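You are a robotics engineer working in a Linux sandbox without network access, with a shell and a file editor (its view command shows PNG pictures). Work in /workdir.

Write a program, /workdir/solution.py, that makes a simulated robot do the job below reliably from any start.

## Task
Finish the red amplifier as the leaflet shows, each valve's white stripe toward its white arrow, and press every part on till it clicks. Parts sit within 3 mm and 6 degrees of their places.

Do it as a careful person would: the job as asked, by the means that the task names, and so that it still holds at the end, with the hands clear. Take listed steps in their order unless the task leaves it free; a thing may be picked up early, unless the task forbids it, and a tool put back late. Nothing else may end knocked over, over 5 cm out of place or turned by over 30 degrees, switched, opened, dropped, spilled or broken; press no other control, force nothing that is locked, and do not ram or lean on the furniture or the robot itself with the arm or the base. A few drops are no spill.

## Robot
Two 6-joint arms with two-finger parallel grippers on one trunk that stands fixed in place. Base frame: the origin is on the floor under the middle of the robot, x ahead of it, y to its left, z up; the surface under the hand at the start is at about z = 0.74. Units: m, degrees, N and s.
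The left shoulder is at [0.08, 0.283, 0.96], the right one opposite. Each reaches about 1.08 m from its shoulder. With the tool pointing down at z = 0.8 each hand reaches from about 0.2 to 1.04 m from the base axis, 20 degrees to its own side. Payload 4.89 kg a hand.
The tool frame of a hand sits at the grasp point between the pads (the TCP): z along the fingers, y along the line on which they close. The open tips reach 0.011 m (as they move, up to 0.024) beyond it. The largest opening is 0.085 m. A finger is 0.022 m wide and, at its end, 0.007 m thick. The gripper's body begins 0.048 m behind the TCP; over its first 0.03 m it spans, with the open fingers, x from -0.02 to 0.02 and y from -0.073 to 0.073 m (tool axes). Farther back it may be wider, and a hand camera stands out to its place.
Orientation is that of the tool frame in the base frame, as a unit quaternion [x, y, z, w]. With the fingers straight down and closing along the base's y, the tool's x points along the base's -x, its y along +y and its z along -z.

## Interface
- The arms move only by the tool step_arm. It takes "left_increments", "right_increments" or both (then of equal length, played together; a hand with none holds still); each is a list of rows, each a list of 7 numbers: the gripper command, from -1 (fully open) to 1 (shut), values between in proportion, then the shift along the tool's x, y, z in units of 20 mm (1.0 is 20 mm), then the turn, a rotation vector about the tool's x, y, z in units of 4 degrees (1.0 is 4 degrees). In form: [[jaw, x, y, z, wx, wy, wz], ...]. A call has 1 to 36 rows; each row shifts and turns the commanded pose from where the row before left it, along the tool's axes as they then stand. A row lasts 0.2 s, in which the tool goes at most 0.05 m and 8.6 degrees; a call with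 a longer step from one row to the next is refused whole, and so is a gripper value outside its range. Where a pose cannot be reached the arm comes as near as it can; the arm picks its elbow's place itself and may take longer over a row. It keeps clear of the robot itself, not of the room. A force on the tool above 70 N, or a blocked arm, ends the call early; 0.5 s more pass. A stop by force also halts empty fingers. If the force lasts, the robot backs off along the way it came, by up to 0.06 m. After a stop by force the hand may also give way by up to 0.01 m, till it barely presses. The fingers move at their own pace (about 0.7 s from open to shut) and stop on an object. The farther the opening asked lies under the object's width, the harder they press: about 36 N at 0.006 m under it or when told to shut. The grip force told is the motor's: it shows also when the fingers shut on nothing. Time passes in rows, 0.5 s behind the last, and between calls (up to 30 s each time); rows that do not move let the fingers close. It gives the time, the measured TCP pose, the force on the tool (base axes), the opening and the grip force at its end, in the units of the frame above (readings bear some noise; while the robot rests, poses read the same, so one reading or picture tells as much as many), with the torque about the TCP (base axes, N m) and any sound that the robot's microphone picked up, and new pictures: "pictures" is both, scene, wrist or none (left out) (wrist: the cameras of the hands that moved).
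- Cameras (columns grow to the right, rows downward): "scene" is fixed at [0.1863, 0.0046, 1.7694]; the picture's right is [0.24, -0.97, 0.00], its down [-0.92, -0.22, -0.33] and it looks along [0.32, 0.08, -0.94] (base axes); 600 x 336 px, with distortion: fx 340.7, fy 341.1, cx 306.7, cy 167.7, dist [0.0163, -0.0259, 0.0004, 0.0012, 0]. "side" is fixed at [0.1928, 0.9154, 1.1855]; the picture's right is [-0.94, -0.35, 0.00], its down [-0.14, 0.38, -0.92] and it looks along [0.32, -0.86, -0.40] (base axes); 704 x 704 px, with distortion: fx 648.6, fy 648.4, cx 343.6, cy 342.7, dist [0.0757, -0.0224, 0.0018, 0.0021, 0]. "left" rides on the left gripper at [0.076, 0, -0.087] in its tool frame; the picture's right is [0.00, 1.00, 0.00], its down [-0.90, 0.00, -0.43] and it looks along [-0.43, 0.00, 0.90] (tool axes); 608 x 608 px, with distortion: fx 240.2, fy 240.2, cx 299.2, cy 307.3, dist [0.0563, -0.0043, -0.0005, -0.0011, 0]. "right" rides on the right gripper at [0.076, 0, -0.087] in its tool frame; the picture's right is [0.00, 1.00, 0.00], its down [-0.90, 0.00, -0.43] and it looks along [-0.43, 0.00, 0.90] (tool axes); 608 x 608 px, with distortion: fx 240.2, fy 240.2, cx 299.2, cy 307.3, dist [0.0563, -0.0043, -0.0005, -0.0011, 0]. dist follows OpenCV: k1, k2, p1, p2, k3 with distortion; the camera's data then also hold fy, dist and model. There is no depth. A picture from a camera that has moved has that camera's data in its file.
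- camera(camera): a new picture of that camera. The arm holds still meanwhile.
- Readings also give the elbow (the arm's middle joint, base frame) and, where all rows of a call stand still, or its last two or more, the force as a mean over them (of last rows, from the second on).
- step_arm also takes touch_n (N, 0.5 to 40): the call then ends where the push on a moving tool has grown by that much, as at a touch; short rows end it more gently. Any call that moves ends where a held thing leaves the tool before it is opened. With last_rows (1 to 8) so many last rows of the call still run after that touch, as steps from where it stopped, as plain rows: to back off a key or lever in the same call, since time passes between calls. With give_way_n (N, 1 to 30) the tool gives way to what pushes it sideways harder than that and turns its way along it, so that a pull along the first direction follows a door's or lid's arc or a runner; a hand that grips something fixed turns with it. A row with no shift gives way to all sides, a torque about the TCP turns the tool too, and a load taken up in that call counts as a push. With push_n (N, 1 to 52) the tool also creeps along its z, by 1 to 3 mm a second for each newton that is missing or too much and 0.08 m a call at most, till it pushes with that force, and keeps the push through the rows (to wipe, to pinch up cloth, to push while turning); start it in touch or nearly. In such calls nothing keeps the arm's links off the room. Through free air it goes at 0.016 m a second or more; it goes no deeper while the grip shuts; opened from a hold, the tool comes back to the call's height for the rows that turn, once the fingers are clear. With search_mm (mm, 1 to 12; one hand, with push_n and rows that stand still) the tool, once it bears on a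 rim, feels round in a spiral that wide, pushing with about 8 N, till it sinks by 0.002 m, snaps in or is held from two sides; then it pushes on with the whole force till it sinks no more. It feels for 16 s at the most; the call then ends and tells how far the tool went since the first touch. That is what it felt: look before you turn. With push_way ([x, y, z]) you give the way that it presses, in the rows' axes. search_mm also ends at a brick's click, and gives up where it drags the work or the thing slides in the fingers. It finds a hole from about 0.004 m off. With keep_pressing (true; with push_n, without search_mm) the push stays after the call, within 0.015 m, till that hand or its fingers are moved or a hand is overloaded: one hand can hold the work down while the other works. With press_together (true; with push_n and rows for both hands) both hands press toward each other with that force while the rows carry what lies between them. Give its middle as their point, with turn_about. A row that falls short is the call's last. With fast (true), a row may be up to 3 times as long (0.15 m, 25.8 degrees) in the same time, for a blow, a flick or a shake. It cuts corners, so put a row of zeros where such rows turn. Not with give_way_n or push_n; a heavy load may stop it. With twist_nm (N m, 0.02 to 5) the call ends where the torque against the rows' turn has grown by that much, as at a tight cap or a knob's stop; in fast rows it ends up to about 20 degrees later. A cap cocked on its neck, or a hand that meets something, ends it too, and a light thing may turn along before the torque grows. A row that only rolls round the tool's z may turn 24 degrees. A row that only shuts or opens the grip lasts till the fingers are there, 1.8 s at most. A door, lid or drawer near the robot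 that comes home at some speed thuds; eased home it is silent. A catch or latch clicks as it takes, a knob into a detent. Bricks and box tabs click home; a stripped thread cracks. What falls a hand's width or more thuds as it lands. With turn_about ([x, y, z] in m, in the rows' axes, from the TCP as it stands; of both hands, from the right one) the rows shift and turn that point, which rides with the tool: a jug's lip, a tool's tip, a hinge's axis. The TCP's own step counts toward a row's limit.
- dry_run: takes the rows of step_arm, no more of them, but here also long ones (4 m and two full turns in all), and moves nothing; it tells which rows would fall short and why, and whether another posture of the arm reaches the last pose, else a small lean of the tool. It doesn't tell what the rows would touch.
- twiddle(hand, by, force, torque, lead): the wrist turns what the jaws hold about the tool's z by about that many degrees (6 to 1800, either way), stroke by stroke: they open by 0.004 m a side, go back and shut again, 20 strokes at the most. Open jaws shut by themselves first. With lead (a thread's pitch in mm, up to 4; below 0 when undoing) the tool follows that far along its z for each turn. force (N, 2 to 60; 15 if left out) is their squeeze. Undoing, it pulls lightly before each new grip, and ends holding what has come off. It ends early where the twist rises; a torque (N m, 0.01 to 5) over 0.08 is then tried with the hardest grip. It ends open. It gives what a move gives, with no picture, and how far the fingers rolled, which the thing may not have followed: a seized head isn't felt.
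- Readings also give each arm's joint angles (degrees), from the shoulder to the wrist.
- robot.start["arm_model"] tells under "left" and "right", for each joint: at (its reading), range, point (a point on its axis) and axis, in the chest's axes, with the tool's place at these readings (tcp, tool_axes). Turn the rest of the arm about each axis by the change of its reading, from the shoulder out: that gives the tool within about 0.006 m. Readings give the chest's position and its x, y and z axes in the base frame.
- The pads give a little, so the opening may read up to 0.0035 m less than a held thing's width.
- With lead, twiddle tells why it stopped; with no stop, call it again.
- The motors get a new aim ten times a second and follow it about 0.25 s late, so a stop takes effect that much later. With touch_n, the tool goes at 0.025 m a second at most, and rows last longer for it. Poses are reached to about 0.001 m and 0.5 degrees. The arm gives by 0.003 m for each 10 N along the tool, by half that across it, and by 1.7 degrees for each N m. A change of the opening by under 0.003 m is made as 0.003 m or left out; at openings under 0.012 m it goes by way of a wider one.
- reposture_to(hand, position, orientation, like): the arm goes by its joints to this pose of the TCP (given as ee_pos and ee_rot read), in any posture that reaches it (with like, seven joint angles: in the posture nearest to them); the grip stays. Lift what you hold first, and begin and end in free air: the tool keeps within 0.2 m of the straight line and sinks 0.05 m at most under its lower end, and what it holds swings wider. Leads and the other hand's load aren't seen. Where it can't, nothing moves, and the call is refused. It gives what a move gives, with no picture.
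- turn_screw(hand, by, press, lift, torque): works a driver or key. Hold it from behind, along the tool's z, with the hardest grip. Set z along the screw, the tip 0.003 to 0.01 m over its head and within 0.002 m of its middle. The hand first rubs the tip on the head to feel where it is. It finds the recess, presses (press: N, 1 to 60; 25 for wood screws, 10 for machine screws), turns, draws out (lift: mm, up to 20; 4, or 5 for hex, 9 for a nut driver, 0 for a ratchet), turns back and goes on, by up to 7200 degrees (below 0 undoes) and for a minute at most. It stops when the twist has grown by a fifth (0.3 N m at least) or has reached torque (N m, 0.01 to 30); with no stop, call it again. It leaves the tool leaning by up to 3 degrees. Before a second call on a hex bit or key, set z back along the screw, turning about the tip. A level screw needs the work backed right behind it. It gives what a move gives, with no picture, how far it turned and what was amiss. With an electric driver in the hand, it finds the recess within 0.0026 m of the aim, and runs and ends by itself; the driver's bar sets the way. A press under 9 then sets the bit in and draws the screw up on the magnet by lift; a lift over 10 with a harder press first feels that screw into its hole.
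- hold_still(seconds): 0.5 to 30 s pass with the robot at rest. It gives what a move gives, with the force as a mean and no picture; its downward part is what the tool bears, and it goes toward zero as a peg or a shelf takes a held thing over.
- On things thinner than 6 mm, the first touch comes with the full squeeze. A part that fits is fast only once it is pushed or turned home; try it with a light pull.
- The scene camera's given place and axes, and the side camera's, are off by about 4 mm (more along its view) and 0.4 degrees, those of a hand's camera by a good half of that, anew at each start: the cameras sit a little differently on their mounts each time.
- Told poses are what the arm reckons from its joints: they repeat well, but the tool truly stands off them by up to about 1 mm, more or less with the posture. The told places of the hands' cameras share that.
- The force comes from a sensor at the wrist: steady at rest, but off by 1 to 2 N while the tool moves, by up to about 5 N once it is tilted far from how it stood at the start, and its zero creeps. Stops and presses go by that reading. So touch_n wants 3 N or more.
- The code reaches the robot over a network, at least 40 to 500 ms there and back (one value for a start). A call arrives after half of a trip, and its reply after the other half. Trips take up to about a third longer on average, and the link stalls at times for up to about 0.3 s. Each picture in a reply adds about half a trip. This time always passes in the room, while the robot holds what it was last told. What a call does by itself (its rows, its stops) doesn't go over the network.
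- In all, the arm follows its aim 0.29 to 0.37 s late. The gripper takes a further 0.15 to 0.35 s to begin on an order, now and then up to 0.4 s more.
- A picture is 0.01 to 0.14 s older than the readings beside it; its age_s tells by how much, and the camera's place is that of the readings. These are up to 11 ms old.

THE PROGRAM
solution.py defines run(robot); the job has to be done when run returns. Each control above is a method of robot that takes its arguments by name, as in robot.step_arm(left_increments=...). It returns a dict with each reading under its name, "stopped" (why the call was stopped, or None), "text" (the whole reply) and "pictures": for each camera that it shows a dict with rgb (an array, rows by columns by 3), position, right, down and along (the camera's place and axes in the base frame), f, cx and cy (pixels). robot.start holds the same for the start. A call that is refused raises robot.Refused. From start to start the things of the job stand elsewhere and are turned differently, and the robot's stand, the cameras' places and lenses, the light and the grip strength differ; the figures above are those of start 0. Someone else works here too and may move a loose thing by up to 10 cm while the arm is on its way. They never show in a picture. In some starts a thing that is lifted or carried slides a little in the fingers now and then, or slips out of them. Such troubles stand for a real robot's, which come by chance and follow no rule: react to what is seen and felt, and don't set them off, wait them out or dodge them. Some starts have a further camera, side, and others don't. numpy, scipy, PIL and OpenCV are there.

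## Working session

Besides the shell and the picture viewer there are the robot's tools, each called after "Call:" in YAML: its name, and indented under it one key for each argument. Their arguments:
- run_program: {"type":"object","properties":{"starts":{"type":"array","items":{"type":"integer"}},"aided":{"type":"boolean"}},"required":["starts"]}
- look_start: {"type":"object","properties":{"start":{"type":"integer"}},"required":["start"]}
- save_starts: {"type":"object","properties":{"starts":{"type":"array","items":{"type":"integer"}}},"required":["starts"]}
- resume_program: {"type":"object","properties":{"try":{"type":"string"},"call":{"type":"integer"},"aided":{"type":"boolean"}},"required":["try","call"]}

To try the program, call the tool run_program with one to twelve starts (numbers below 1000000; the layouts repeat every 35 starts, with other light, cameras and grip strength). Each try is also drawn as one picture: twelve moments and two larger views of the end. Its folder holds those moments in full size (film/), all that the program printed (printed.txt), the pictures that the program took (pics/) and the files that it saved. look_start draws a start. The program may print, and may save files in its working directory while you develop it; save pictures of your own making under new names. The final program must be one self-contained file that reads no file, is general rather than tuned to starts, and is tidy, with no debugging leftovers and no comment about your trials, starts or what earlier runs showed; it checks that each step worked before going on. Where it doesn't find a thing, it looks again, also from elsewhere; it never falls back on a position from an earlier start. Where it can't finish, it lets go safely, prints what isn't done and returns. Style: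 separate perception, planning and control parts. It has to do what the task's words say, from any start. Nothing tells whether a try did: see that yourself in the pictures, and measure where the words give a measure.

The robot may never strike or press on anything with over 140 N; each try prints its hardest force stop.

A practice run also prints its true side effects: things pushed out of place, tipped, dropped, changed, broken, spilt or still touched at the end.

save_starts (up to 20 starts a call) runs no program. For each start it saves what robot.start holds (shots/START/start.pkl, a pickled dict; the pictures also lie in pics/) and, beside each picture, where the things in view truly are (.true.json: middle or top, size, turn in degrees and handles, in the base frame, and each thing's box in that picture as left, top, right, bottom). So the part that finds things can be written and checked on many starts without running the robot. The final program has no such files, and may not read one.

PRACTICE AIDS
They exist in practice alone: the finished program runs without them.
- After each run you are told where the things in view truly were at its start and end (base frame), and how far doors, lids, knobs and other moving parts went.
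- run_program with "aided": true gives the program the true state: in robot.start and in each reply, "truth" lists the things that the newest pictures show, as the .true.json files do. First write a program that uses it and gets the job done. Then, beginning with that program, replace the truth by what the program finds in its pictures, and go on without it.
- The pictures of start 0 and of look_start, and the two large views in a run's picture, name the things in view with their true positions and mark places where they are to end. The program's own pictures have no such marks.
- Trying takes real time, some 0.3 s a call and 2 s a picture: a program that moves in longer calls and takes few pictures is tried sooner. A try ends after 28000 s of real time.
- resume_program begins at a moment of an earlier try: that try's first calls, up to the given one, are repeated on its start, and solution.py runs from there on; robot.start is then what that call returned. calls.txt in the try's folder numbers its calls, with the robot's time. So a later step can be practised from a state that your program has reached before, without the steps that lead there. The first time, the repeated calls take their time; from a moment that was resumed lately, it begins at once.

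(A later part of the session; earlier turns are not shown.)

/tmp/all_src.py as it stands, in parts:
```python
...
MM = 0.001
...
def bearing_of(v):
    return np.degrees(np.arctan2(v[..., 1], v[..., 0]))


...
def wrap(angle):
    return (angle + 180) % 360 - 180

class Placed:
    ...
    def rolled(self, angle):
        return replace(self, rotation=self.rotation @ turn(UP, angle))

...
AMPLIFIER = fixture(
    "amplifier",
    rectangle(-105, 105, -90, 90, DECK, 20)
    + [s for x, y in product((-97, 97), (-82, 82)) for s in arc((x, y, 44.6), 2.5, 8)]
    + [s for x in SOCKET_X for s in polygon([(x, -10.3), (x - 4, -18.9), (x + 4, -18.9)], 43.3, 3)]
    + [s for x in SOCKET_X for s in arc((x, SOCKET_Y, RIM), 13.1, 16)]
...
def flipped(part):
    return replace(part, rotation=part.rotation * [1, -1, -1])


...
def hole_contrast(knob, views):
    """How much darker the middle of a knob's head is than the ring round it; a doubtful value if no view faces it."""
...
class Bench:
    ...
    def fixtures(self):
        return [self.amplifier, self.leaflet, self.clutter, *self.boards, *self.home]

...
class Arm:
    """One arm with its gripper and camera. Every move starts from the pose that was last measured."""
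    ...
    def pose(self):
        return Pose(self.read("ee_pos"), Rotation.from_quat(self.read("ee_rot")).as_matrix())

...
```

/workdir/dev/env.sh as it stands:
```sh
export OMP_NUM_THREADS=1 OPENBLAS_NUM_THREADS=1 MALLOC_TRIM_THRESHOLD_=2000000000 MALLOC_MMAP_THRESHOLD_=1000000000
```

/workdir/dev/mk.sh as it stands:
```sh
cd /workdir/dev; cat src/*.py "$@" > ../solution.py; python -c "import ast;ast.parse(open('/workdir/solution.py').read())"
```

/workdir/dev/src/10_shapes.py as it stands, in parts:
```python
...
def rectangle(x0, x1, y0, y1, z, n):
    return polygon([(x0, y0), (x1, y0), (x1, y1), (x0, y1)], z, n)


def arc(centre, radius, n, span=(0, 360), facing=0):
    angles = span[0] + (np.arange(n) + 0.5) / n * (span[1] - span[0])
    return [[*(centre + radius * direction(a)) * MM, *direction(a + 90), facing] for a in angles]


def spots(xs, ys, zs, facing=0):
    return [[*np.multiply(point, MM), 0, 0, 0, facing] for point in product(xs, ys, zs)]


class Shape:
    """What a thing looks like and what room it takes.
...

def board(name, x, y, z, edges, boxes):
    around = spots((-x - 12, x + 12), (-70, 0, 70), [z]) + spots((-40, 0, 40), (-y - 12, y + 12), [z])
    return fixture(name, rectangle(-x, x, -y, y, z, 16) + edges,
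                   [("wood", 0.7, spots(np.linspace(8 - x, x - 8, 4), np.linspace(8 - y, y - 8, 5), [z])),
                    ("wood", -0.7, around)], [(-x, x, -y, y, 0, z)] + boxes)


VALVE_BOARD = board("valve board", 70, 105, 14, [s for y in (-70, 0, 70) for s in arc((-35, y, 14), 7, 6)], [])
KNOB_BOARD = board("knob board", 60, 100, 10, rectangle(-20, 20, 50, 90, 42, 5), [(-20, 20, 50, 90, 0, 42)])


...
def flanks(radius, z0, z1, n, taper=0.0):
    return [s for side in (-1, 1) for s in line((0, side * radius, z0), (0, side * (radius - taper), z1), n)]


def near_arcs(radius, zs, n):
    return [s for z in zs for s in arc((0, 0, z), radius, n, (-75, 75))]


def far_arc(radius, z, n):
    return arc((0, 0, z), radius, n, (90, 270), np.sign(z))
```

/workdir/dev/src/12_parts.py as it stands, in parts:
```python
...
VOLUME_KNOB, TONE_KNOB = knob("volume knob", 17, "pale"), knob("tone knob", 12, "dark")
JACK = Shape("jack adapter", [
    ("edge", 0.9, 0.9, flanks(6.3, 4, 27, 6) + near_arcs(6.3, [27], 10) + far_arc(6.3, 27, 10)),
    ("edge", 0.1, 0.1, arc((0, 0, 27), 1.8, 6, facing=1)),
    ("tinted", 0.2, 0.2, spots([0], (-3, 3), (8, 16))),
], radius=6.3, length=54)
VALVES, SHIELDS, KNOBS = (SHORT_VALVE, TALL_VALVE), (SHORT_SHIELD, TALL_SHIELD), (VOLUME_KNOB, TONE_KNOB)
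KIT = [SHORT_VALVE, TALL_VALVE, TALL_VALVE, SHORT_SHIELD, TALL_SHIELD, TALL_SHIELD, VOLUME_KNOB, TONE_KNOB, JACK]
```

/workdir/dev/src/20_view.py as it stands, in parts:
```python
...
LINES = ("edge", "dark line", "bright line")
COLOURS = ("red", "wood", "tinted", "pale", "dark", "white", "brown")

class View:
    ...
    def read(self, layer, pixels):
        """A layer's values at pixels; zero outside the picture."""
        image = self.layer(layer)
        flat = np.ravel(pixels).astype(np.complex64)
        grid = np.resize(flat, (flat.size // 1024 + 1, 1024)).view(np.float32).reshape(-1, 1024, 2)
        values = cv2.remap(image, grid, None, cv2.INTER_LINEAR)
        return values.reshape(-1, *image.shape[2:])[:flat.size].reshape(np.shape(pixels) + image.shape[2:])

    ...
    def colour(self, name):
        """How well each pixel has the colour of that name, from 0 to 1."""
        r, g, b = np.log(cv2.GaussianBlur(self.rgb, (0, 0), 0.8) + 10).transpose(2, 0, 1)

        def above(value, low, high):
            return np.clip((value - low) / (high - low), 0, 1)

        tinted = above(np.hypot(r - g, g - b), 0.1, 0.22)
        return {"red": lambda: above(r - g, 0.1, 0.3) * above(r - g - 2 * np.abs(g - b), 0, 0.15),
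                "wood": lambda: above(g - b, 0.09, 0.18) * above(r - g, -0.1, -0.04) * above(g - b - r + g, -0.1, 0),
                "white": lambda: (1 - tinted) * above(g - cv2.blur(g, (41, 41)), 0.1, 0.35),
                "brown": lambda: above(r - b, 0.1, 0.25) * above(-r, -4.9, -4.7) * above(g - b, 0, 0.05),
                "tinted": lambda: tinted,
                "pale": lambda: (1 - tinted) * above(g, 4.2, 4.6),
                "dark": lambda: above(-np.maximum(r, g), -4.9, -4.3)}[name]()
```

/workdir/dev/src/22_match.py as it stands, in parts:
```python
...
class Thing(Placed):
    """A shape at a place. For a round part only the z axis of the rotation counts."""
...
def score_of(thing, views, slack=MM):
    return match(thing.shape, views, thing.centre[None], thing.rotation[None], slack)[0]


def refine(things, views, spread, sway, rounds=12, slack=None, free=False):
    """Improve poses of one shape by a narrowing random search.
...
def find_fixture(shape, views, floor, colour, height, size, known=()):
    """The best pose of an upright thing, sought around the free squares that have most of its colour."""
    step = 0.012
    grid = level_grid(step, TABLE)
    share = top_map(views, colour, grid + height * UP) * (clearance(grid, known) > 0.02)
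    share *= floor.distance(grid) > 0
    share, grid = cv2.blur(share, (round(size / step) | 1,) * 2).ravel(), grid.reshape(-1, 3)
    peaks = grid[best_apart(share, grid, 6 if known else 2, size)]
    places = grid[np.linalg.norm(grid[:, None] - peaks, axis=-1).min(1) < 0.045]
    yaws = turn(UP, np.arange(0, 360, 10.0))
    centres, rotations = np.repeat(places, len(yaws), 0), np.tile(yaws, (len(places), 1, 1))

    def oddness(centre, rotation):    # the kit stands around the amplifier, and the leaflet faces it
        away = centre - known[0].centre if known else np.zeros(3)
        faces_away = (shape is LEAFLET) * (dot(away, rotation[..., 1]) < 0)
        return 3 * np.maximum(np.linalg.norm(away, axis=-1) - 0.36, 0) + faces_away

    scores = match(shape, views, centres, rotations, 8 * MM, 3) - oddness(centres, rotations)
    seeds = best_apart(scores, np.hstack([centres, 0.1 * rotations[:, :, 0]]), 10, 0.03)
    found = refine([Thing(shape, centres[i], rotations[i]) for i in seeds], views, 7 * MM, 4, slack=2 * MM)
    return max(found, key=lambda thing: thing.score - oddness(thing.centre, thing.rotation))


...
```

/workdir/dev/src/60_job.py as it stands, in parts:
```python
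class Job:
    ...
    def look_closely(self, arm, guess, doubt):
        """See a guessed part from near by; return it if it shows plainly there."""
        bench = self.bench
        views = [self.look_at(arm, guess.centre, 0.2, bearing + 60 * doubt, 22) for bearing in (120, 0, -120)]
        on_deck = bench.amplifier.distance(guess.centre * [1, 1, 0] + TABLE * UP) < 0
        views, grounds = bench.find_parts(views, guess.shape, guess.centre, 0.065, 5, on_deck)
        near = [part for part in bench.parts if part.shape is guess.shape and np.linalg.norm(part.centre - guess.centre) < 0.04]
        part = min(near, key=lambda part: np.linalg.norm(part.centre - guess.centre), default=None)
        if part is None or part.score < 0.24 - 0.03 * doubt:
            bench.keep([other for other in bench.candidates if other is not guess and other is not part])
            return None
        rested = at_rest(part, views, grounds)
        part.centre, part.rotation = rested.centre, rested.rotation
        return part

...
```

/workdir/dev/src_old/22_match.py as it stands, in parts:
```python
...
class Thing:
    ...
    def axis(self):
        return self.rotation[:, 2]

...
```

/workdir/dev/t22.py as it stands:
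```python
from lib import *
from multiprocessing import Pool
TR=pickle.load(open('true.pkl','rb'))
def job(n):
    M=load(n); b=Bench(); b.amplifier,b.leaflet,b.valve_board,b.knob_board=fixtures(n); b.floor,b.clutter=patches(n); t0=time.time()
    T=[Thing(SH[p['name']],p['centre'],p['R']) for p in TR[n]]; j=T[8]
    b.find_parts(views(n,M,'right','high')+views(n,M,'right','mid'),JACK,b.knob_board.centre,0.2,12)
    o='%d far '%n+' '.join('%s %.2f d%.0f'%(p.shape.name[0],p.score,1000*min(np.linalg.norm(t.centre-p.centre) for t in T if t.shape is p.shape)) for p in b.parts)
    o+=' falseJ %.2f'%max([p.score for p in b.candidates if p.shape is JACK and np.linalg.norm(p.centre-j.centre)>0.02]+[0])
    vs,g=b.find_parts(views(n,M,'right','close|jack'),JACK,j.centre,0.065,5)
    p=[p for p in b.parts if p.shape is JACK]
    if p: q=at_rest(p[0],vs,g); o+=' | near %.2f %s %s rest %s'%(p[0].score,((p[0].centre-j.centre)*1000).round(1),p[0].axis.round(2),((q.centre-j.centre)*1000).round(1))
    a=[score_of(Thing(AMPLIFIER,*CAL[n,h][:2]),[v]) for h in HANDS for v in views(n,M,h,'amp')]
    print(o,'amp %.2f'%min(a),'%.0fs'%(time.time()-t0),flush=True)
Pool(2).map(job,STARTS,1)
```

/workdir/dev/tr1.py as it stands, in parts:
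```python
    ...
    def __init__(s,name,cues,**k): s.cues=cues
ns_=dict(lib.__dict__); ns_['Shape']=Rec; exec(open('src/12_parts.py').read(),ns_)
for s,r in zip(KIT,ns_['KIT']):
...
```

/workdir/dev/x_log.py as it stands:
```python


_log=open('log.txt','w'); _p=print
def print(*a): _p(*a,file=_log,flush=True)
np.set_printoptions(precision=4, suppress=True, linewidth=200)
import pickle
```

View /tmp/m.png

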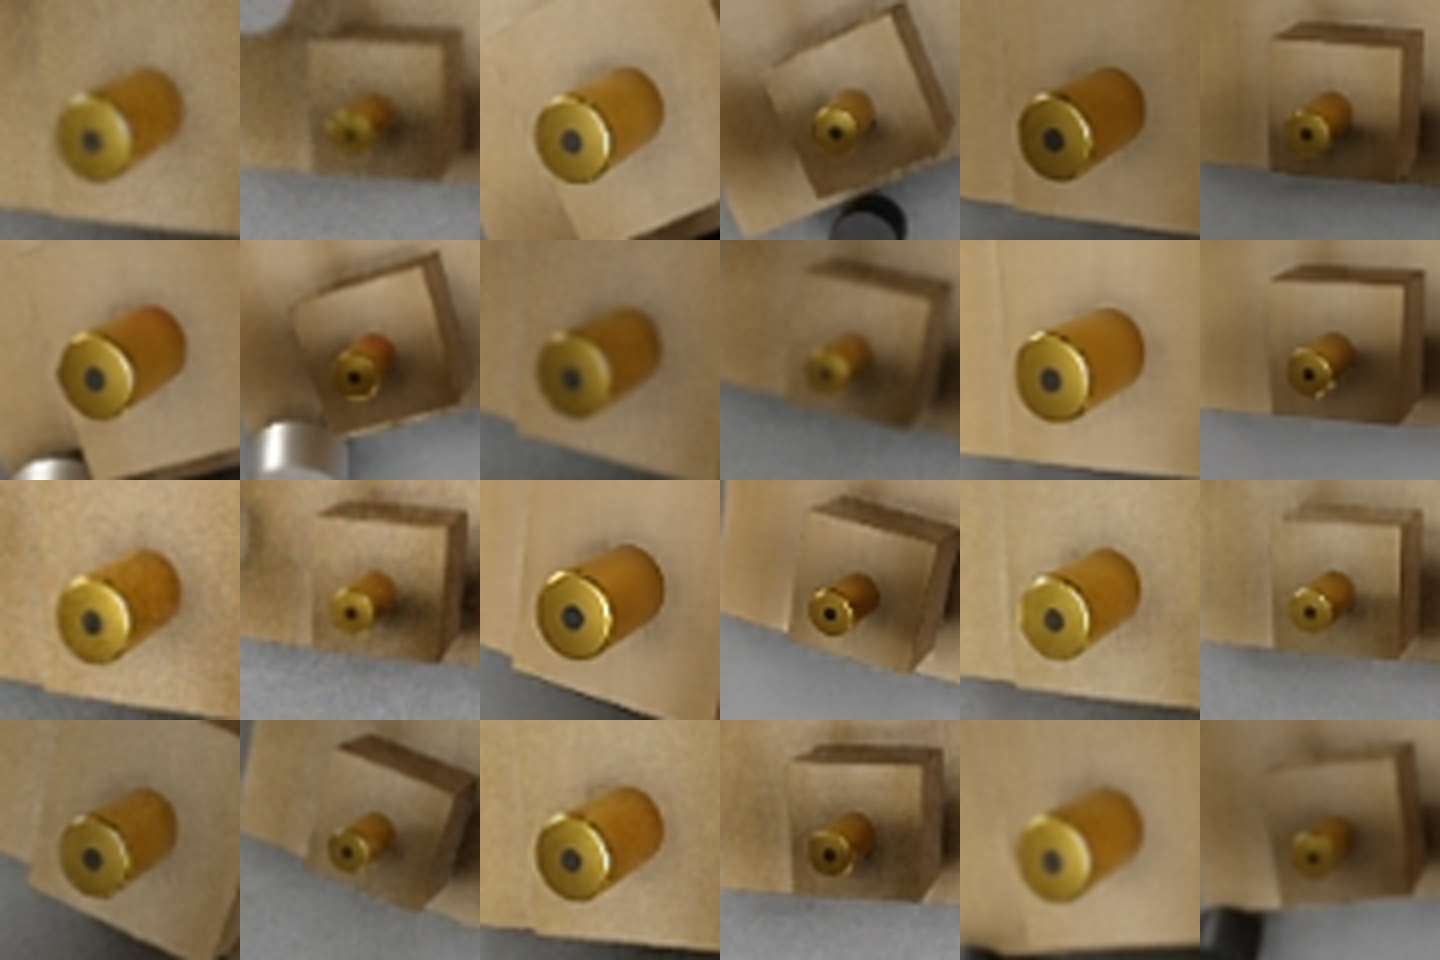

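```bash
cd /workdir/dev; . ./env.sh; python - <<'E'
s=open('src/12_parts.py').read()
a=s.index('JACK = Shape'); b=s.index('VALVES, SHIELDS')
s=s[:a]+'''JACK = Shape("jack adapter", [
    ("edge", 0.8, 0.8, flanks(6.3, 4, 27, 6) + near_arcs(6.3, [27], 10) + far_arc(6.3, 27, 10)),
    ("edge", 0.3, 0.0, flanks(3.2, -24, 2, 5) + near_arcs(6.3, [4], 4)),
    ("edge", -0.2, 0.0, flanks(6.3, -12, 1, 3) + flanks(6.3, 30, 40, 3)),
    ("edge", 0.1, 0.1, arc((0, 0, 27), 1.8, 6, facing=1)),
    ("gold", 0.5, 0.5, spots([3], (-3, 3), (8, 14, 20))),
    ("gold", -0.3, -0.3, spots([0], (-11, 11), (8, 20))),
    ("seen", -0.45, -0.45, spots([0], [0], (4, 27))),
], radius=6.3, length=54)
'''+s[b:]
open('src/12_parts.py','w').write(s)
s=open('src/20_view.py').read()
s=s.replace('"white", "brown")','"white", "brown", "gold")').replace('''                "tinted": lambda: tinted,''','''                "gold": lambda: above(g - b - np.abs(r - g) / 2, 0.35, 0.6),
                "tinted": lambda: tinted,''')
open('src/20_view.py','w').write(s)
s=open('src/10_shapes.py').read()
s=s.replace("def board(name, x, y, z, edges, boxes):","def board(name, x, y, z, edges, colours=(), boxes=()):").replace('''("wood", -0.7, around)], [(-x, x, -y, y, 0, z)] + boxes)''','''("wood", -0.7, around), *colours], [(-x, x, -y, y, 0, z), *boxes])''')
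s=s.replace("arc((-35, y, 14), 7, 6)], [])","arc((-35, y, 14), 7, 6)])").replace('''rectangle(-20, 20, 50, 90, 42, 5), [(-20''','''rectangle(-20, 20, 50, 90, 42, 5),
                   [("gold", 0.25, spots((-3, 3), (67, 73), [55]))], [(-20''')
open('src/10_shapes.py','w').write(s)
E
python t22.py | sort | cut -c1-120; cp fix.pkl fix0.pkl; cp patch.pkl patch0.pkl; time python t8.py | cut -c1-200
```

```text
105 far v 0.76 d1 t 0.35 d8 j 0.15 d2 falseJ 0.00 | near 0.46 [-0.1 -0.6 -0.5] [0.02 0.02 1.  ] rest [ 0.  -0.2  0. ] am
106 far v 0.59 d1 t 0.49 d2 j 0.30 d1 falseJ 0.00 | near 0.50 [-0.3  0.1  0.2] [ 0.01 -0.    1.  ] rest [-0. -0.  0.] am
107 far v 0.67 d1 t 0.48 d2 j 0.25 d1 falseJ 0.00 | near 0.48 [-0.4 -0.2 -0.4] [0.03 0.01 1.  ] rest [ 0.1 -0.   0. ] am
108 far v 0.57 d2 t 0.46 d1 j 0.26 d1 falseJ 0.00 | near 0.51 [-0.6 -0.   0.3] [ 0.02 -0.    1.  ] rest [-0. -0.  0.] am
109 far t 0.49 d3 j 0.29 d2 v 0.13 d1 falseJ 0.00 | near 0.48 [-0.4 -0.2 -0.6] [0.02 0.   1.  ] rest [-0.  -0.1  0. ] am
110 far t 0.52 d2 v 0.49 d1 j 0.14 d2 falseJ 0.00 | near 0.50 [-0.2 -0.3 -0. ] [0.01 0.01 1.  ] rest [ 0.  -0.2  0. ] am
111 far t 0.70 d1 v 0.63 d1 j 0.41 d1 falseJ 0.00 | near 0.52 [-0.3 -0.1  0. ] [0.01 0.   1.  ] rest [-0.1  0.   0. ] am
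112 far t 0.67 d1 v 0.60 d2 j 0.34 d1 falseJ 0.00 | near 0.51 [-0.4 -0.5 -0.6] [0.02 0.02 1.  ] rest [-0.  0.  0.] amp 1
113 far v 0.70 d2 t 0.52 d2 j 0.24 d2 falseJ 0.00 | near 0.49 [-0.4 -0.3 -0.3] [0.02 0.01 1.  ] rest [-0.1 -0.   0. ] am
114 far t 0.63 d2 v 0.29 d1 falseJ 0.00 | near 0.51 [-0.  -0.3 -0.3] [0.   0.01 1.  ] rest [0. 0. 0.] amp 1.43 8s
115 far t 0.69 d2 v 0.69 d1 j 0.35 d1 falseJ 0.00 | near 0.50 [-0.6 -0.1  0.5] [0.02 0.01 1.  ] rest [-0. -0.  0.] amp 1
116 far t 0.65 d1 v 0.60 d1 j 0.25 d2 falseJ 0.00 | near 0.48 [0. 0. 0.] [0. 0. 1.] rest [-0.  0.  0.] amp 1.43 8s
117 far t 0.50 d4 v 0.31 d1 j 0.18 d3 falseJ 0.00 | near 0.47 [-0.2 -0.1 -1. ] [0.02 0.   1.  ] rest [ 0.1 -0.2  0. ] am
118 far v 0.64 d1 t 0.58 d2 j 0.14 d1 falseJ 0.00 | near 0.50 [-0.7 -0.2  0.9] [0.02 0.   1.  ] rest [ 0.  -0.1  0. ] am
119 far v 0.59 d1 t 0.59 d1 j 0.33 d2 falseJ 0.00 | near 0.50 [-0.8 -0.   0.5] [ 0.03 -0.    1.  ] rest [ 0. -0.  0.] am
120 far v 0.60 d1 t 0.50 d2 j 0.29 d2 falseJ 0.00 | near 0.50 [-0.4 -0.5 -0.1] [0.02 0.02 1.  ] rest [0.  0.1 0. ] amp 1
121 far v 0.61 d1 t 0.51 d1 j 0.15 d1 falseJ 0.00 | near 0.46 [-0.1 -0.4  0.2] [0.   0.01 1.  ] rest [-0.  -0.2  0. ] am
122 far v 0.60 d0 t 0.52 d3 j 0.28 d1 falseJ 0.00 | near 0.49 [-0.3  0.4 -0.2] [ 0.01 -0.02  1.  ] rest [ 0.  -0.1  0. ]
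123 far v 0.51 d1 t 0.49 d0 j 0.26 d1 falseJ 0.00 | near 0.49 [-0.6 -0.   0.3] [ 0.02 -0.    1.  ] rest [ 0. -0.  0.] am
124 far v 0.65 d0 t 0.57 d1 j 0.27 d1 falseJ 0.00 | near 0.50 [-0.3  0.4 -0. ] [ 0.01 -0.02  1.  ] rest [0. 0. 0.] amp 1
125 far v 0.45 d1 t 0.39 d3 j 0.18 d2 falseJ 0.00 | near 0.50 [-0.2 -0.3  0.3] [0.01 0.01 1.  ] rest [ 0. -0.  0.] amp 1
126 far v 0.63 d1 t 0.57 d1 j 0.34 d1 falseJ 0.00 | near 0.50 [-0.4 -0.2 -0.1] [0.02 0.01 1.  ] rest [-0. -0.  0.] amp 1
127 far v 0.67 d1 t 0.53 d2 j 0.35 d1 falseJ 0.00 | near 0.47 [-0.5 -0.3 -0.2] [0.02 0.01 1.  ] rest [-0.1 -0.   0. ] am
128 far v 0.72 d0 t 0.41 d3 j 0.32 d1 falseJ 0.00 | near 0.48 [-0.4 -0.3 -0.1] [0.02 0.01 1.  ] rest [-0.  -0.1  0. ] am
129 far v 0.64 d1 t 0.61 d2 j 0.25 d2 falseJ 0.00 | near 0.49 [-0.3 -0.1  0. ] [0.01 0.   1.  ] rest [-0.1  0.   0. ] am
130 far v 0.64 d1 t 0.47 d2 j 0.35 d1 falseJ 0.00 | near 0.50 [-0.7 -0.   0.5] [0.02 0.   1.  ] rest [0. 0. 0.] amp 1.41
131 far t 0.52 d1 v 0.51 d1 j 0.30 d1 falseJ 0.00 | near 0.48 [-0.8  0.3  0.8] [ 0.02 -0.01  1.  ] rest [-0.  0.  0.] am
132 far v 0.64 d2 t 0.41 d0 j 0.23 d2 falseJ 0.00 | near 0.49 [-0.1 -0.2 -0. ] [0.   0.01 1.  ] rest [-0. -0.  0.] amp 1
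133 far v 0.58 d1 t 0.50 d1 j 0.30 d2 falseJ 0.00 | near 0.52 [-0.5  0.2  0.3] [ 0.02 -0.01  1.  ] rest [ 0.1 -0.   0. ]
134 far t 0.50 d2 v 0.47 d1 j 0.32 d2 falseJ 0.00 | near 0.49 [-0.7 -0.4  0.5] [0.02 0.02 1.  ] rest [0. 0. 0.] amp 1.21
135 far v 0.61 d2 t 0.50 d1 j 0.28 d1 falseJ 0.00 | near 0.50 [0. 0. 0.] [0. 0. 1.] rest [0. 0. 0.] amp 1.39 8s
136 far v 0.66 d2 t 0.49 d2 j 0.24 d1 falseJ 0.00 | near 0.51 [-0.8 -0.4  0.2] [0.03 0.02 1.  ] rest [-0.1  0.   0. ] am
137 far t 0.55 d2 v 0.42 d1 j 0.37 d1 falseJ 0.00 | near 0.50 [-0.8 -0.2  0.2] [0.03 0.   1.  ] rest [-0.  0.  0.] amp 1
138 far v 0.42 d1 t 0.37 d3 j 0.16 d2 falseJ 0.00 | near 0.50 [-0.8  0.2  0.5] [ 0.03 -0.    1.  ] rest [-0.1 -0.1  0. ]
139 far v 0.68 d1 t 0.50 d1 j 0.30 d2 falseJ 0.00 | near 0.51 [-0.2 -0.2  0.3] [0.01 0.01 1.  ] rest [-0. -0.  0.] amp 1
115 | 1.51  0.5   -0.5 | 1.38  1.2    0.2 | 0.96  0.8    0.2 | 1.21  0.7  179.9
118 | 1.19  1.2    0.1 | 0.88  2.0   -0.7 | 0.60  1.5    0.1 | 1.23  1.7    0.6
120 | 1.42  0.3   -0.3 | 0.96  3.5   -0.1 | 1.18  0.3   -0.1 | 1.46  0.3   -0.3
129 | 1.50  0.3    0.1 | 1.12  0.7   -0.1 | 0.77  0.1    0.2 | 1.39  0.4   -0.4
[(105, -0.43, 169, 21), (106, -0.46, 139, 153), (107, -0.47, 8, 141), (108, -0.46, 131, 156), (109, -0.57, 88, 169), (110, -0.47, 71, 90), (111, -0.53, 148, 178), (112, -0.46, 89, 146), (113, -0.43, 1
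real	1m27.655s
user	2m45.382s
sys	0m1.784s
```

```bash
cd /workdir/dev; . ./env.sh; sed -i 's/("seen", -0.45, -0.45, spots(\[0\], \[0\], (4, 27)))/("seen", -0.3, -0.3, spots([0], [0], (4, 27)))/' src/12_parts.py
python - <<'E'
s=open('src/22_match.py').read()
s=s.replace('''    found = refine([Thing(shape, centres[i], rotations[i]) for i in seeds], views, 7 * MM, 4, slack=2 * MM)
''','''    found = refine([Thing(shape, centres[i], rotations[i]) for i in seeds], views, 7 * MM, 4, slack=2 * MM)
    found += [replace(turned, score=score_of(turned, views, 2 * MM)) for turned in (thing.rolled(180.0) for thing in found)]
''')
open('src/22_match.py','w').write(s)
E
ls ../runs/019_start5/pics | head -8; cat ../runs/019_start5/pics/$(ls ../runs/019_start5/pics | sed -n 10p) | head -c 600
cat > x3.py <<'E'

import time, traceback
TRUTH={}; NPIC=[0]; NCALL=[0]; REC=[]; CLOCK=[0]
TN={'short valve':'short valve','tall valve':'tall valve','short shield':'short valve shield','tall shield':'tall valve shield','volume knob':'volume knob','tone knob':'tone knob','jack adapter':'jack adapter','amplifier':'headphone amplifier'}
class Spy:
    def __init__(s,r): s.r=r; s.start=r.start; s.Refused=r.Refused
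    def __getattr__(s,k):
        def f(**kw):
            NCALL[0]+=1; x=getattr(s.r,k)(**kw); CLOCK[0]=x.get('time_s') or CLOCK[0]
            if k=='camera':
                NPIC[0]+=1; seen={}
                for t in x.get('truth') or []: seen.setdefault(t['name'],[]).append(t)
                TRUTH.update(seen)
            if k=='step_arm' and (x.get('heard') or x['stopped'] and kw.get('touch_n',12)>6): print('      ! call',NCALL[0],x.get('heard'),(x['stopped'] or '')[:130])
            return x
        return f
def tr(p):
    T=TRUTH.get(TN[p.shape.name])
    if not T: return ''
    t=min(T,key=lambda t:np.linalg.norm(t['centre']-p.centre)); e=(p.centre-t['centre'])*1000
    if p.shape is AMPLIFIER: return 'err %s %.1f'%(e[:2].round(1),wrap(bearing_of(p.rotation[:,0])-t['yaw']))
    return 'err %s tilt %s yaw %s'%(e.round(1),t['tilt'],t['yaw'])
def ds(x):
    if isinstance(x,Thing): return '%s %s %s %.2f'%(x.shape.name,(x.centre*1000).round(1),x.axis.round(2),x.score)
    if isinstance(x,Arm): return x.hand
    if isinstance(x,Grasp): return 'grasp w%.0f o%.0f m%.1f %s axis %s'%(x.width*1000,x.opening*1000,x.merit,'firm' if x.firm else 'LOOSE',x.pose.axis.round(2))
    if isinstance(x,(Seat,Shape)): return x.name
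    return str(x)
def hook(cls,name,after):
    f=getattr(cls,name)
    def g(self,*a,**k):
        c=NCALL[0]; r=f(self,*a,**k); print('  [%d-%d p%d t%.0f] %s'%(c,NCALL[0],NPIC[0],CLOCK[0],name),after(self,r,*a)); return r
    setattr(cls,name,g)
hook(Job,'map_table',lambda j,r:' '.join('%.2f'%t.score for t in j.bench.fixtures[:2]+j.bench.boards)+' '+tr(j.bench.amplifier))
hook(Job,'calibrate',lambda j,r,a:'%s %s %s'%(a.hand,(a.mount*[1e3,1e3,1e3,57,57,57]).round(1),tr(j.bench.amplifier)))
hook(Job,'search',lambda j,r,s,e:'%s %d '%(s.name,e)+' | '.join('%s %.2f'%(p.shape.name,p.score) for p in j.bench.parts))
hook(Job,'look_closely',lambda j,r,a,g,d:'%s %s %s'%(a.hand,ds(r) if r else 'NOT '+ds(g),tr(r or g)))
hook(Job,'pick',lambda j,r,a,p:'%s %s width %.1f'%(a.hand,ds(r),a.width*1000))
hook(Job,'put_down',lambda j,r,a:ds(j.bench.laid))
hook(Job,'hand_over',lambda j,r,a:'%s %s'%(ds(r),r and ds(r.held)))
hook(Job,'inspect',lambda j,r,a:'%s %s x%.0f %s'%(a.hand,ds(a.held),bearing_of(a.held.rotation[:,0]),tr(a.pose@a.held)))
hook(Job,'check_amplifier',lambda j,r,a,v:'%.2f %s'%(score_of(j.bench.amplifier,v[-1:]),tr(j.bench.amplifier)))
hook(Job,'press_home',lambda j,r,a,s:r)
hook(Job,'fit',lambda j,r,a,s:r)
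hook(Job,'recover',lambda j,r:'')
_feel=Arm.feel
def feel(s,goal,force=4.0,step=0.004):
    r=_feel(s,goal,force,step)
    if step<0.003 or r: print('      feel',force,r,((s.pose.centre-goal.centre)*1000).round(1),s.read('ft_force').round(0))
    return r
Arm.feel=feel
_look=Arm.look
def look(s,*a):
    v=_look(s,*a); v.info=dict(n=NPIC[0],hand=s.hand,mount=s.mount.copy()); return v
Arm.look=look
_fih=fit_in_hand
def fit_in_hand(held,views):
    told=[(v.told,v.info) for v in views]; r=_fih(held,views)
    REC.append(dict(kind='hand',prior=(held.shape.name,held.centre,held.rotation),out=(r.shape.name,r.centre,r.rotation),views=told,truth=dict(TRUTH)))
    pickle.dump(REC,open('rec.pkl','wb')); return r
_hu=head_up
def head_up(k,v):
    print('      holes %.2f %.2f'%(hole_contrast(k,v),hole_contrast(flipped(k),v))); return _hu(k,v)
_run=run
def run(robot):
    t=time.time()
    try: _run(Spy(robot))
    except Exception: print(traceback.format_exc())
    print('END real %.0f cpu %.0f sim %.0f calls %d pics %d'%(time.time()-t,time.process_time(),CLOCK[0],NCALL[0],NPIC[0]))
E
sh mk.sh x_log.py x3.py
```

```text
000_left.json
000_left.png
000_right.json
000_right.png
000_scene.json
000_scene.png
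000_side.json
000_side.png
�PNG

IHDRXP쿗{IDATx^D���k��	fdDdDj�	y\���؂-�=$��Ѹ���f���vmvmmw�l1M�Eu��u54��Djz��x�U�^ �W�?~�����?���x<ۘ��4F�q�13i�[����x2���~������h4i5����xf2���4�ᄿ�7f�\�ٚ�ό'��h�j���Fcvv�1��F��d23�j��6�7�|����lc����ɐ��6&��F�ݞ̌x��ȧr��h�9�ӎƳ|kf��h���	O�ht:s��h8��m���7|�?�<��5��V�Kp���xĝx��h��pݦo0i�����O6[�^������4x�ܘ����p���.������1x�ф�m���&�03�c�	��Vk�{���ɘa��ե���������`�nύ�>ٜ��݅�Lḳ�v<���Y�W�i�u��Vl^��9��d�kM&�Qt}}����t��}�������ջ:=����������{W��6��C�kFgui����x||:~���?x�m��i^^]}���ш!d@��a�ɝe*G-f`��39
```

Call:
run_program:
  starts: [5,19]
  aided: true

```text
start 5: the program ran to its end; ended at 136 s after 81 calls; force stops 0; side effects: none; picture: runs/020_start5/film.png
truly, at the start (base frame, m): headphone amplifier middle [0.48, -0.043, 0.784], turned -122.0 degrees; short valve middle [0.415, 0.103, 0.751], turned -129.0 degrees; tall valve middle [0.442, 0.291, 0.775], turned -178.0 degrees; tall valve middle [0.585, 0.113, 0.75], turned -87.0 degrees; short valve shield middle [0.553, 0.243, 0.77], turned -165.0 degrees; tall valve shield middle [0.478, 0.348, 0.756], turned -72.0 degrees; tall valve shield middle [0.369, 0.184, 0.756], turned -173.0 degrees; volume knob middle [0.51, -0.332, 0.755], turned -174.0 degrees; tone knob middle [0.432, -0.217, 0.759], turned -169.0 degrees; jack adapter middle [0.551, -0.262, 0.779], turned -90.0 degrees; valve board middle [0.505, 0.205, 0.747], turned -90.0 degrees; recorder case middle [0.585, 0.56, 0.749], turned -90.0 degrees; recorder foot joint middle [0.429, 0.48, 0.762], turned -90.0 degrees; knob board middle [0.481, -0.262, 0.761], turned -90.0 degrees; amplifier leaflet middle [0.819, 0.025, 0.873], turned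 -97.0 degrees; recorder head joint middle [0.429, 0.597, 0.763], turned -90.0 degrees
truly, at the end (base frame, m): headphone amplifier middle [0.48, -0.043, 0.784], turned -122.0 degrees; short valve middle [0.415, 0.103, 0.751], turned -129.0 degrees; tall valve middle [0.442, 0.291, 0.775], turned -178.0 degrees; tall valve middle [0.585, 0.113, 0.75], turned -87.0 degrees; short valve shield middle [0.553, 0.243, 0.77], turned -165.0 degrees; tall valve shield middle [0.478, 0.348, 0.756], turned -72.0 degrees; tall valve shield middle [0.369, 0.184, 0.756], turned -173.0 degrees; volume knob middle [0.51, -0.332, 0.755], turned -174.0 degrees; tone knob middle [0.432, -0.217, 0.759], turned -169.0 degrees; jack adapter middle [0.551, -0.262, 0.779], turned -90.0 degrees; valve board middle [0.505, 0.205, 0.747], turned -90.0 degrees; amplifier leaflet middle [0.819, 0.025, 0.873], turned -97.0 degrees; knob board middle [0.481, -0.262, 0.761], turned -90.0 degrees; recorder foot joint middle [0.429, 0.48, 0.762], turned -90.0 degrees

start 19: the program ran to its end; ended at 144 s after 81 calls; force stops 0; side effects: none; picture: runs/020_start19/film.png
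truly, at the start (base frame, m): headphone amplifier middle [0.443, 0.006, 0.784], turned -49.0 degrees; short valve middle [0.552, 0.156, 0.75], turned -69.0 degrees; tall valve middle [0.614, 0.165, 0.75], turned -68.0 degrees; tall valve middle [0.632, 0.31, 0.75], turned 80.0 degrees; short valve shield middle [0.448, 0.213, 0.77], turned 174.0 degrees; tall valve shield middle [0.478, 0.348, 0.764], turned 158.0 degrees; tall valve shield middle [0.388, 0.251, 0.766], turned 135.0 degrees; volume knob middle [0.539, -0.279, 0.754], turned -80.0 degrees; tone knob middle [0.62, -0.279, 0.752], turned 48.0 degrees; jack adapter middle [0.575, -0.205, 0.779], turned -90.0 degrees; knob board middle [0.505, -0.205, 0.761], turned -90.0 degrees; valve board middle [0.505, 0.255, 0.747], turned -90.0 degrees; amplifier leaflet middle [0.809, 0.039, 0.873], turned -80.0 degrees; recorder foot joint middle [0.43, 0.53, 0.762], turned -90.0 degrees
truly, at the end (base frame, m): headphone amplifier middle [0.443, 0.006, 0.784], turned -49.0 degrees; short valve middle [0.552, 0.156, 0.75], turned -69.0 degrees; tall valve middle [0.614, 0.165, 0.75], turned -68.0 degrees; tall valve middle [0.632, 0.31, 0.75], turned 80.0 degrees; short valve shield middle [0.448, 0.213, 0.77], turned 174.0 degrees; tall valve shield middle [0.478, 0.348, 0.764], turned 158.0 degrees; tall valve shield middle [0.388, 0.251, 0.766], turned 135.0 degrees; volume knob middle [0.539, -0.279, 0.754], turned -80.0 degrees; tone knob middle [0.62, -0.279, 0.752], turned 48.0 degrees; jack adapter middle [0.575, -0.205, 0.779], turned -90.0 degrees; valve board middle [0.505, 0.255, 0.747], turned -90.0 degrees; recorder foot joint middle [0.43, 0.53, 0.762], turned -90.0 degrees; knob board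 middle [0.505, -0.205, 0.761], turned -90.0 degrees; amplifier leaflet middle [0.809, 0.039, 0.873], turned -80.0 degrees
```

```bash
cd /workdir/runs; cat 020_start5/log.txt 020_start19/log.txt | cut -c1-200
```

```text
  [0-18 p4 t18] map_table 1.31 1.20 1.06 1.47 err [ 3.3 -0.5] 0.2
  [18-29 p7 t39] calibrate left [-2.8 -0.4  0.  -0.   0.   0. ] err [0.6 1.2] 0.6
  [29-40 p10 t57] calibrate right [ 1.  -2.  -0.9  0.   0.1  0. ] err [0.4 0.8] 0.3
  [40-58 p14 t81] map_table 1.49 1.15 1.18 1.45 err [1.  0.8] 0.2
  [58-72 p18 t100] search short valve 0 tall shield 0.30 | short valve 0.27 | short shield 0.21 | tall valve 0.21 | tall valve 0.18 | tall shield 0.18
Traceback (most recent call last):
  File "solution.py", line 1861, in run
    try: _run(Spy(robot))
         ~~~~^^^^^^^^^^^^
  File "solution.py", line 1784, in run
    while left and job.complete(left[0]):
                   ~~~~~~~~~~~~^^^^^^^^^
  File "solution.py", line 1770, in complete
    arm = self.fetch(seat.part.shape)
  File "solution.py", line 1676, in fetch
    arm, part = self.locate(shape)
                ~~~~~~~~~~~^^^^^^^
  File "solution.py", line 1601, in locate
    part = self.look_closely(arm, guess, effort)
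  File "solution.py", line 1826, in g
    c=NCALL[0]; r=f(self,*a,**k); print('  [%d-%d p%d t%.0f] %s'%(c,NCALL[0],NPIC[0],CLOCK[0],name),after(self,r,*a)); return r
                  ~^^^^^^^^^^^^^
  File "solution.py", line 1564, in look_closely
    views, grounds = bench.find_parts(views, guess.shape, guess.centre, 0.065, 5, on_deck)
                     ~~~~~~~~~~~~~~~~^^^^^^^^^^^^^^^^^^^^^^^^^^^^^^^^^^^^^^^^^^^^^^^^^^^^^
  File "solution.py", line 974, in find_parts
    places, grounds = busy_places(views, middle, half, solid), self.boards + [self.amplifier] * on_deck
                                                                             ~~~~~~~~~~~~~~~~~^~~~~~~~~
TypeError: can't multiply sequence by non-int of type 'numpy.bool'

END real 85 cpu 43 sim 135 calls 81 pics 21
  [0-18 p4 t20] map_table 1.27 1.23 1.26 1.38 err [-0.1  3.1] -0.2
  [18-29 p7 t42] calibrate left [ 0.9 -0.1 -1.2  0.2 -0.2 -0.1] err [-0.6  0.6] -0.1
  [29-40 p10 t61] calibrate right [ 1.8 -0.6  3.2 -0.1  0.1  0. ] err [-1.5  0.9] 0.6
  [40-58 p14 t84] map_table 1.42 1.25 1.23 1.47 err [-2.5  1.9] 0.1
  [58-72 p18 t104] search short valve 0 tall shield 0.57 | short shield 0.56 | tall valve 0.55 | tall shield 0.46 | short valve 0.31 | tall valve 0.20
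Traceback (most recent call last):
  File "solution.py", line 1861, in run
    try: _run(Spy(robot))
         ~~~~^^^^^^^^^^^^
  File "solution.py", line 1784, in run
    while left and job.complete(left[0]):
                   ~~~~~~~~~~~~^^^^^^^^^
  File "solution.py", line 1770, in complete
    arm = self.fetch(seat.part.shape)
  File "solution.py", line 1676, in fetch
    arm, part = self.locate(shape)
                ~~~~~~~~~~~^^^^^^^
  File "solution.py", line 1601, in locate
    part = self.look_closely(arm, guess, effort)
  File "solution.py", line 1826, in g
    c=NCALL[0]; r=f(self,*a,**k); print('  [%d-%d p%d t%.0f] %s'%(c,NCALL[0],NPIC[0],CLOCK[0],name),after(self,r,*a)); return r
                  ~^^^^^^^^^^^^^
  File "solution.py", line 1564, in look_closely
    views, grounds = bench.find_parts(views, guess.shape, guess.centre, 0.065, 5, on_deck)
                     ~~~~~~~~~~~~~~~~^^^^^^^^^^^^^^^^^^^^^^^^^^^^^^^^^^^^^^^^^^^^^^^^^^^^^
  File "solution.py", line 974, in find_parts
    places, grounds = busy_places(views, middle, half, solid), self.boards + [self.amplifier] * on_deck
                                                                             ~~~~~~~~~~~~~~~~~^~~~~~~~~
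TypeError: can't multiply sequence by non-int of type 'numpy.bool'

END real 91 cpu 46 sim 144 calls 81 pics 21
```

```bash
cd /workdir/dev; sed -i 's/on_deck = bench.amplifier.distance(guess.centre \* \[1, 1, 0\] + TABLE \* UP) < 0/on_deck = bool(bench.amplifier.distance(np.append(guess.centre[:2], TABLE + 0.02)) < 0)/' src/60_job.py; wc src/*; sh mk.sh x_log.py x3.py
```

```text
   63   258  1963 src/00_head.py
   41   116  1268 src/05_pose.py
  107   732  4653 src/10_shapes.py
  102   904  6074 src/12_parts.py
  177  1082  9210 src/20_view.py
  242  1589 12386 src/22_match.py
   92   694  5016 src/24_parts.py
   93   662  5060 src/26_held.py
   78   453  3943 src/28_bench.py
  128   859  6113 src/30_body.py
   94   829  5597 src/32_grasp.py
  124   960  6885 src/34_plan.py
  135   601  5839 src/50_arm.py
  312  1475 14393 src/60_job.py
 1788 11214 88400 total
```

Call:
run_program:
  starts: [5,19]
  aided: true

```text
start 5: the program ran to its end; ended at 1257 s after 712 calls; force stops 0; side effects: none; picture: runs/021_start5/film.png
truly, at the start (base frame, m): headphone amplifier middle [0.48, -0.043, 0.784], turned -122.0 degrees; short valve middle [0.415, 0.103, 0.751], turned -129.0 degrees; tall valve middle [0.442, 0.291, 0.775], turned -178.0 degrees; tall valve middle [0.585, 0.113, 0.75], turned -87.0 degrees; short valve shield middle [0.553, 0.243, 0.77], turned -165.0 degrees; tall valve shield middle [0.478, 0.348, 0.756], turned -72.0 degrees; tall valve shield middle [0.369, 0.184, 0.756], turned -173.0 degrees; volume knob middle [0.51, -0.332, 0.755], turned -174.0 degrees; tone knob middle [0.432, -0.217, 0.759], turned -169.0 degrees; jack adapter middle [0.551, -0.262, 0.779], turned -90.0 degrees; valve board middle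 [0.505, 0.205, 0.747], turned -90.0 degrees; recorder case middle [0.585, 0.56, 0.749], turned -90.0 degrees; recorder foot joint middle [0.429, 0.48, 0.762], turned -90.0 degrees; knob board middle [0.481, -0.262, 0.761], turned -90.0 degrees; amplifier leaflet middle [0.819, 0.025, 0.873], turned -97.0 degrees; recorder head joint middle [0.429, 0.597, 0.763], turned -90.0 degrees
truly, at the end (base frame, m): headphone amplifier middle [0.513, -0.057, 0.784], turned -122.0 degrees; short valve middle [0.519, -0.061, 0.801], turned -124.0 degrees; tall valve middle [0.553, -0.006, 0.812], turned -140.0 degrees; tall valve middle [0.485, -0.115, 0.812], turned -120.0 degrees; short valve shield middle [0.519, -0.061, 0.808], turned 105.0 degrees; tall valve shield middle [0.553, -0.006, 0.819], turned -14.0 degrees; tall valve shield middle [0.485, -0.115, 0.819], turned 61.0 degrees; volume knob middle [0.504, 0.024, 0.794], turned 112.0 degrees; tone knob middle [0.47, -0.03, 0.794], turned -134.0 degrees; jack adapter middle [0.436, -0.084, 0.782], turned -112.0 degrees; recorder foot joint middle [0.429, 0.48, 0.762], turned -90.0 degrees; recorder middle joint middle [0.367, 0.555, 0.76], turned -90.0 degrees; recorder head joint middle [0.429, 0.597, 0.763], turned -90.0 degrees; recorder rest middle [0.4, 0.555, 0.746], turned -90.0 degrees; recorder case middle [0.585, 0.56, 0.749], turned -90.0 degrees; knob board middle [0.482, -0.262, 0.761], turned -90.0 degrees

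start 19: the program ran to its end; ended at 2589 s after 1251 calls; force stops 0; side effects: none; picture: runs/021_start19/film.png
truly, at the start (base frame, m): headphone amplifier middle [0.443, 0.006, 0.784], turned -49.0 degrees; short valve middle [0.552, 0.156, 0.75], turned -69.0 degrees; tall valve middle [0.614, 0.165, 0.75], turned -68.0 degrees; tall valve middle [0.632, 0.31, 0.75], turned 80.0 degrees; short valve shield middle [0.448, 0.213, 0.77], turned 174.0 degrees; tall valve shield middle [0.478, 0.348, 0.764], turned 158.0 degrees; tall valve shield middle [0.388, 0.251, 0.766], turned 135.0 degrees; volume knob middle [0.539, -0.279, 0.754], turned -80.0 degrees; tone knob middle [0.62, -0.279, 0.752], turned 48.0 degrees; jack adapter middle [0.575, -0.205, 0.779], turned -90.0 degrees; knob board middle [0.505, -0.205, 0.761], turned -90.0 degrees; valve board middle [0.505, 0.255, 0.747], turned -90.0 degrees; amplifier leaflet middle [0.809, 0.039, 0.873], turned -80.0 degrees; recorder foot joint middle [0.43, 0.53, 0.762], turned -90.0 degrees
truly, at the end (base frame, m): headphone amplifier middle [0.442, 0.006, 0.784], turned -49.0 degrees; short valve middle [0.552, 0.156, 0.75], turned -69.0 degrees; tall valve middle [0.614, 0.165, 0.75], turned -68.0 degrees; tall valve middle [0.632, 0.31, 0.75], turned 80.0 degrees; short valve shield middle [0.448, 0.213, 0.77], turned 174.0 degrees; tall valve shield middle [0.478, 0.348, 0.764], turned 158.0 degrees; tall valve shield middle [0.388, 0.251, 0.766], turned 135.0 degrees; volume knob middle [0.539, -0.279, 0.754], turned -80.0 degrees; tone knob middle [0.7, -0.291, 0.752], turned 178.0 degrees; jack adapter middle [0.575, -0.205, 0.779], turned -90.0 degrees; recorder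 foot joint middle [0.43, 0.53, 0.762], turned -90.0 degrees; recorder middle joint middle [0.367, 0.605, 0.76], turned -90.0 degrees; recorder head joint middle [0.43, 0.647, 0.763], turned -90.0 degrees; recorder rest middle [0.4, 0.605, 0.746], turned -90.0 degrees; recorder case middle [0.585, 0.61, 0.749], turned -90.0 degrees; valve board middle [0.505, 0.255, 0.747], turned -90.0 degrees
```

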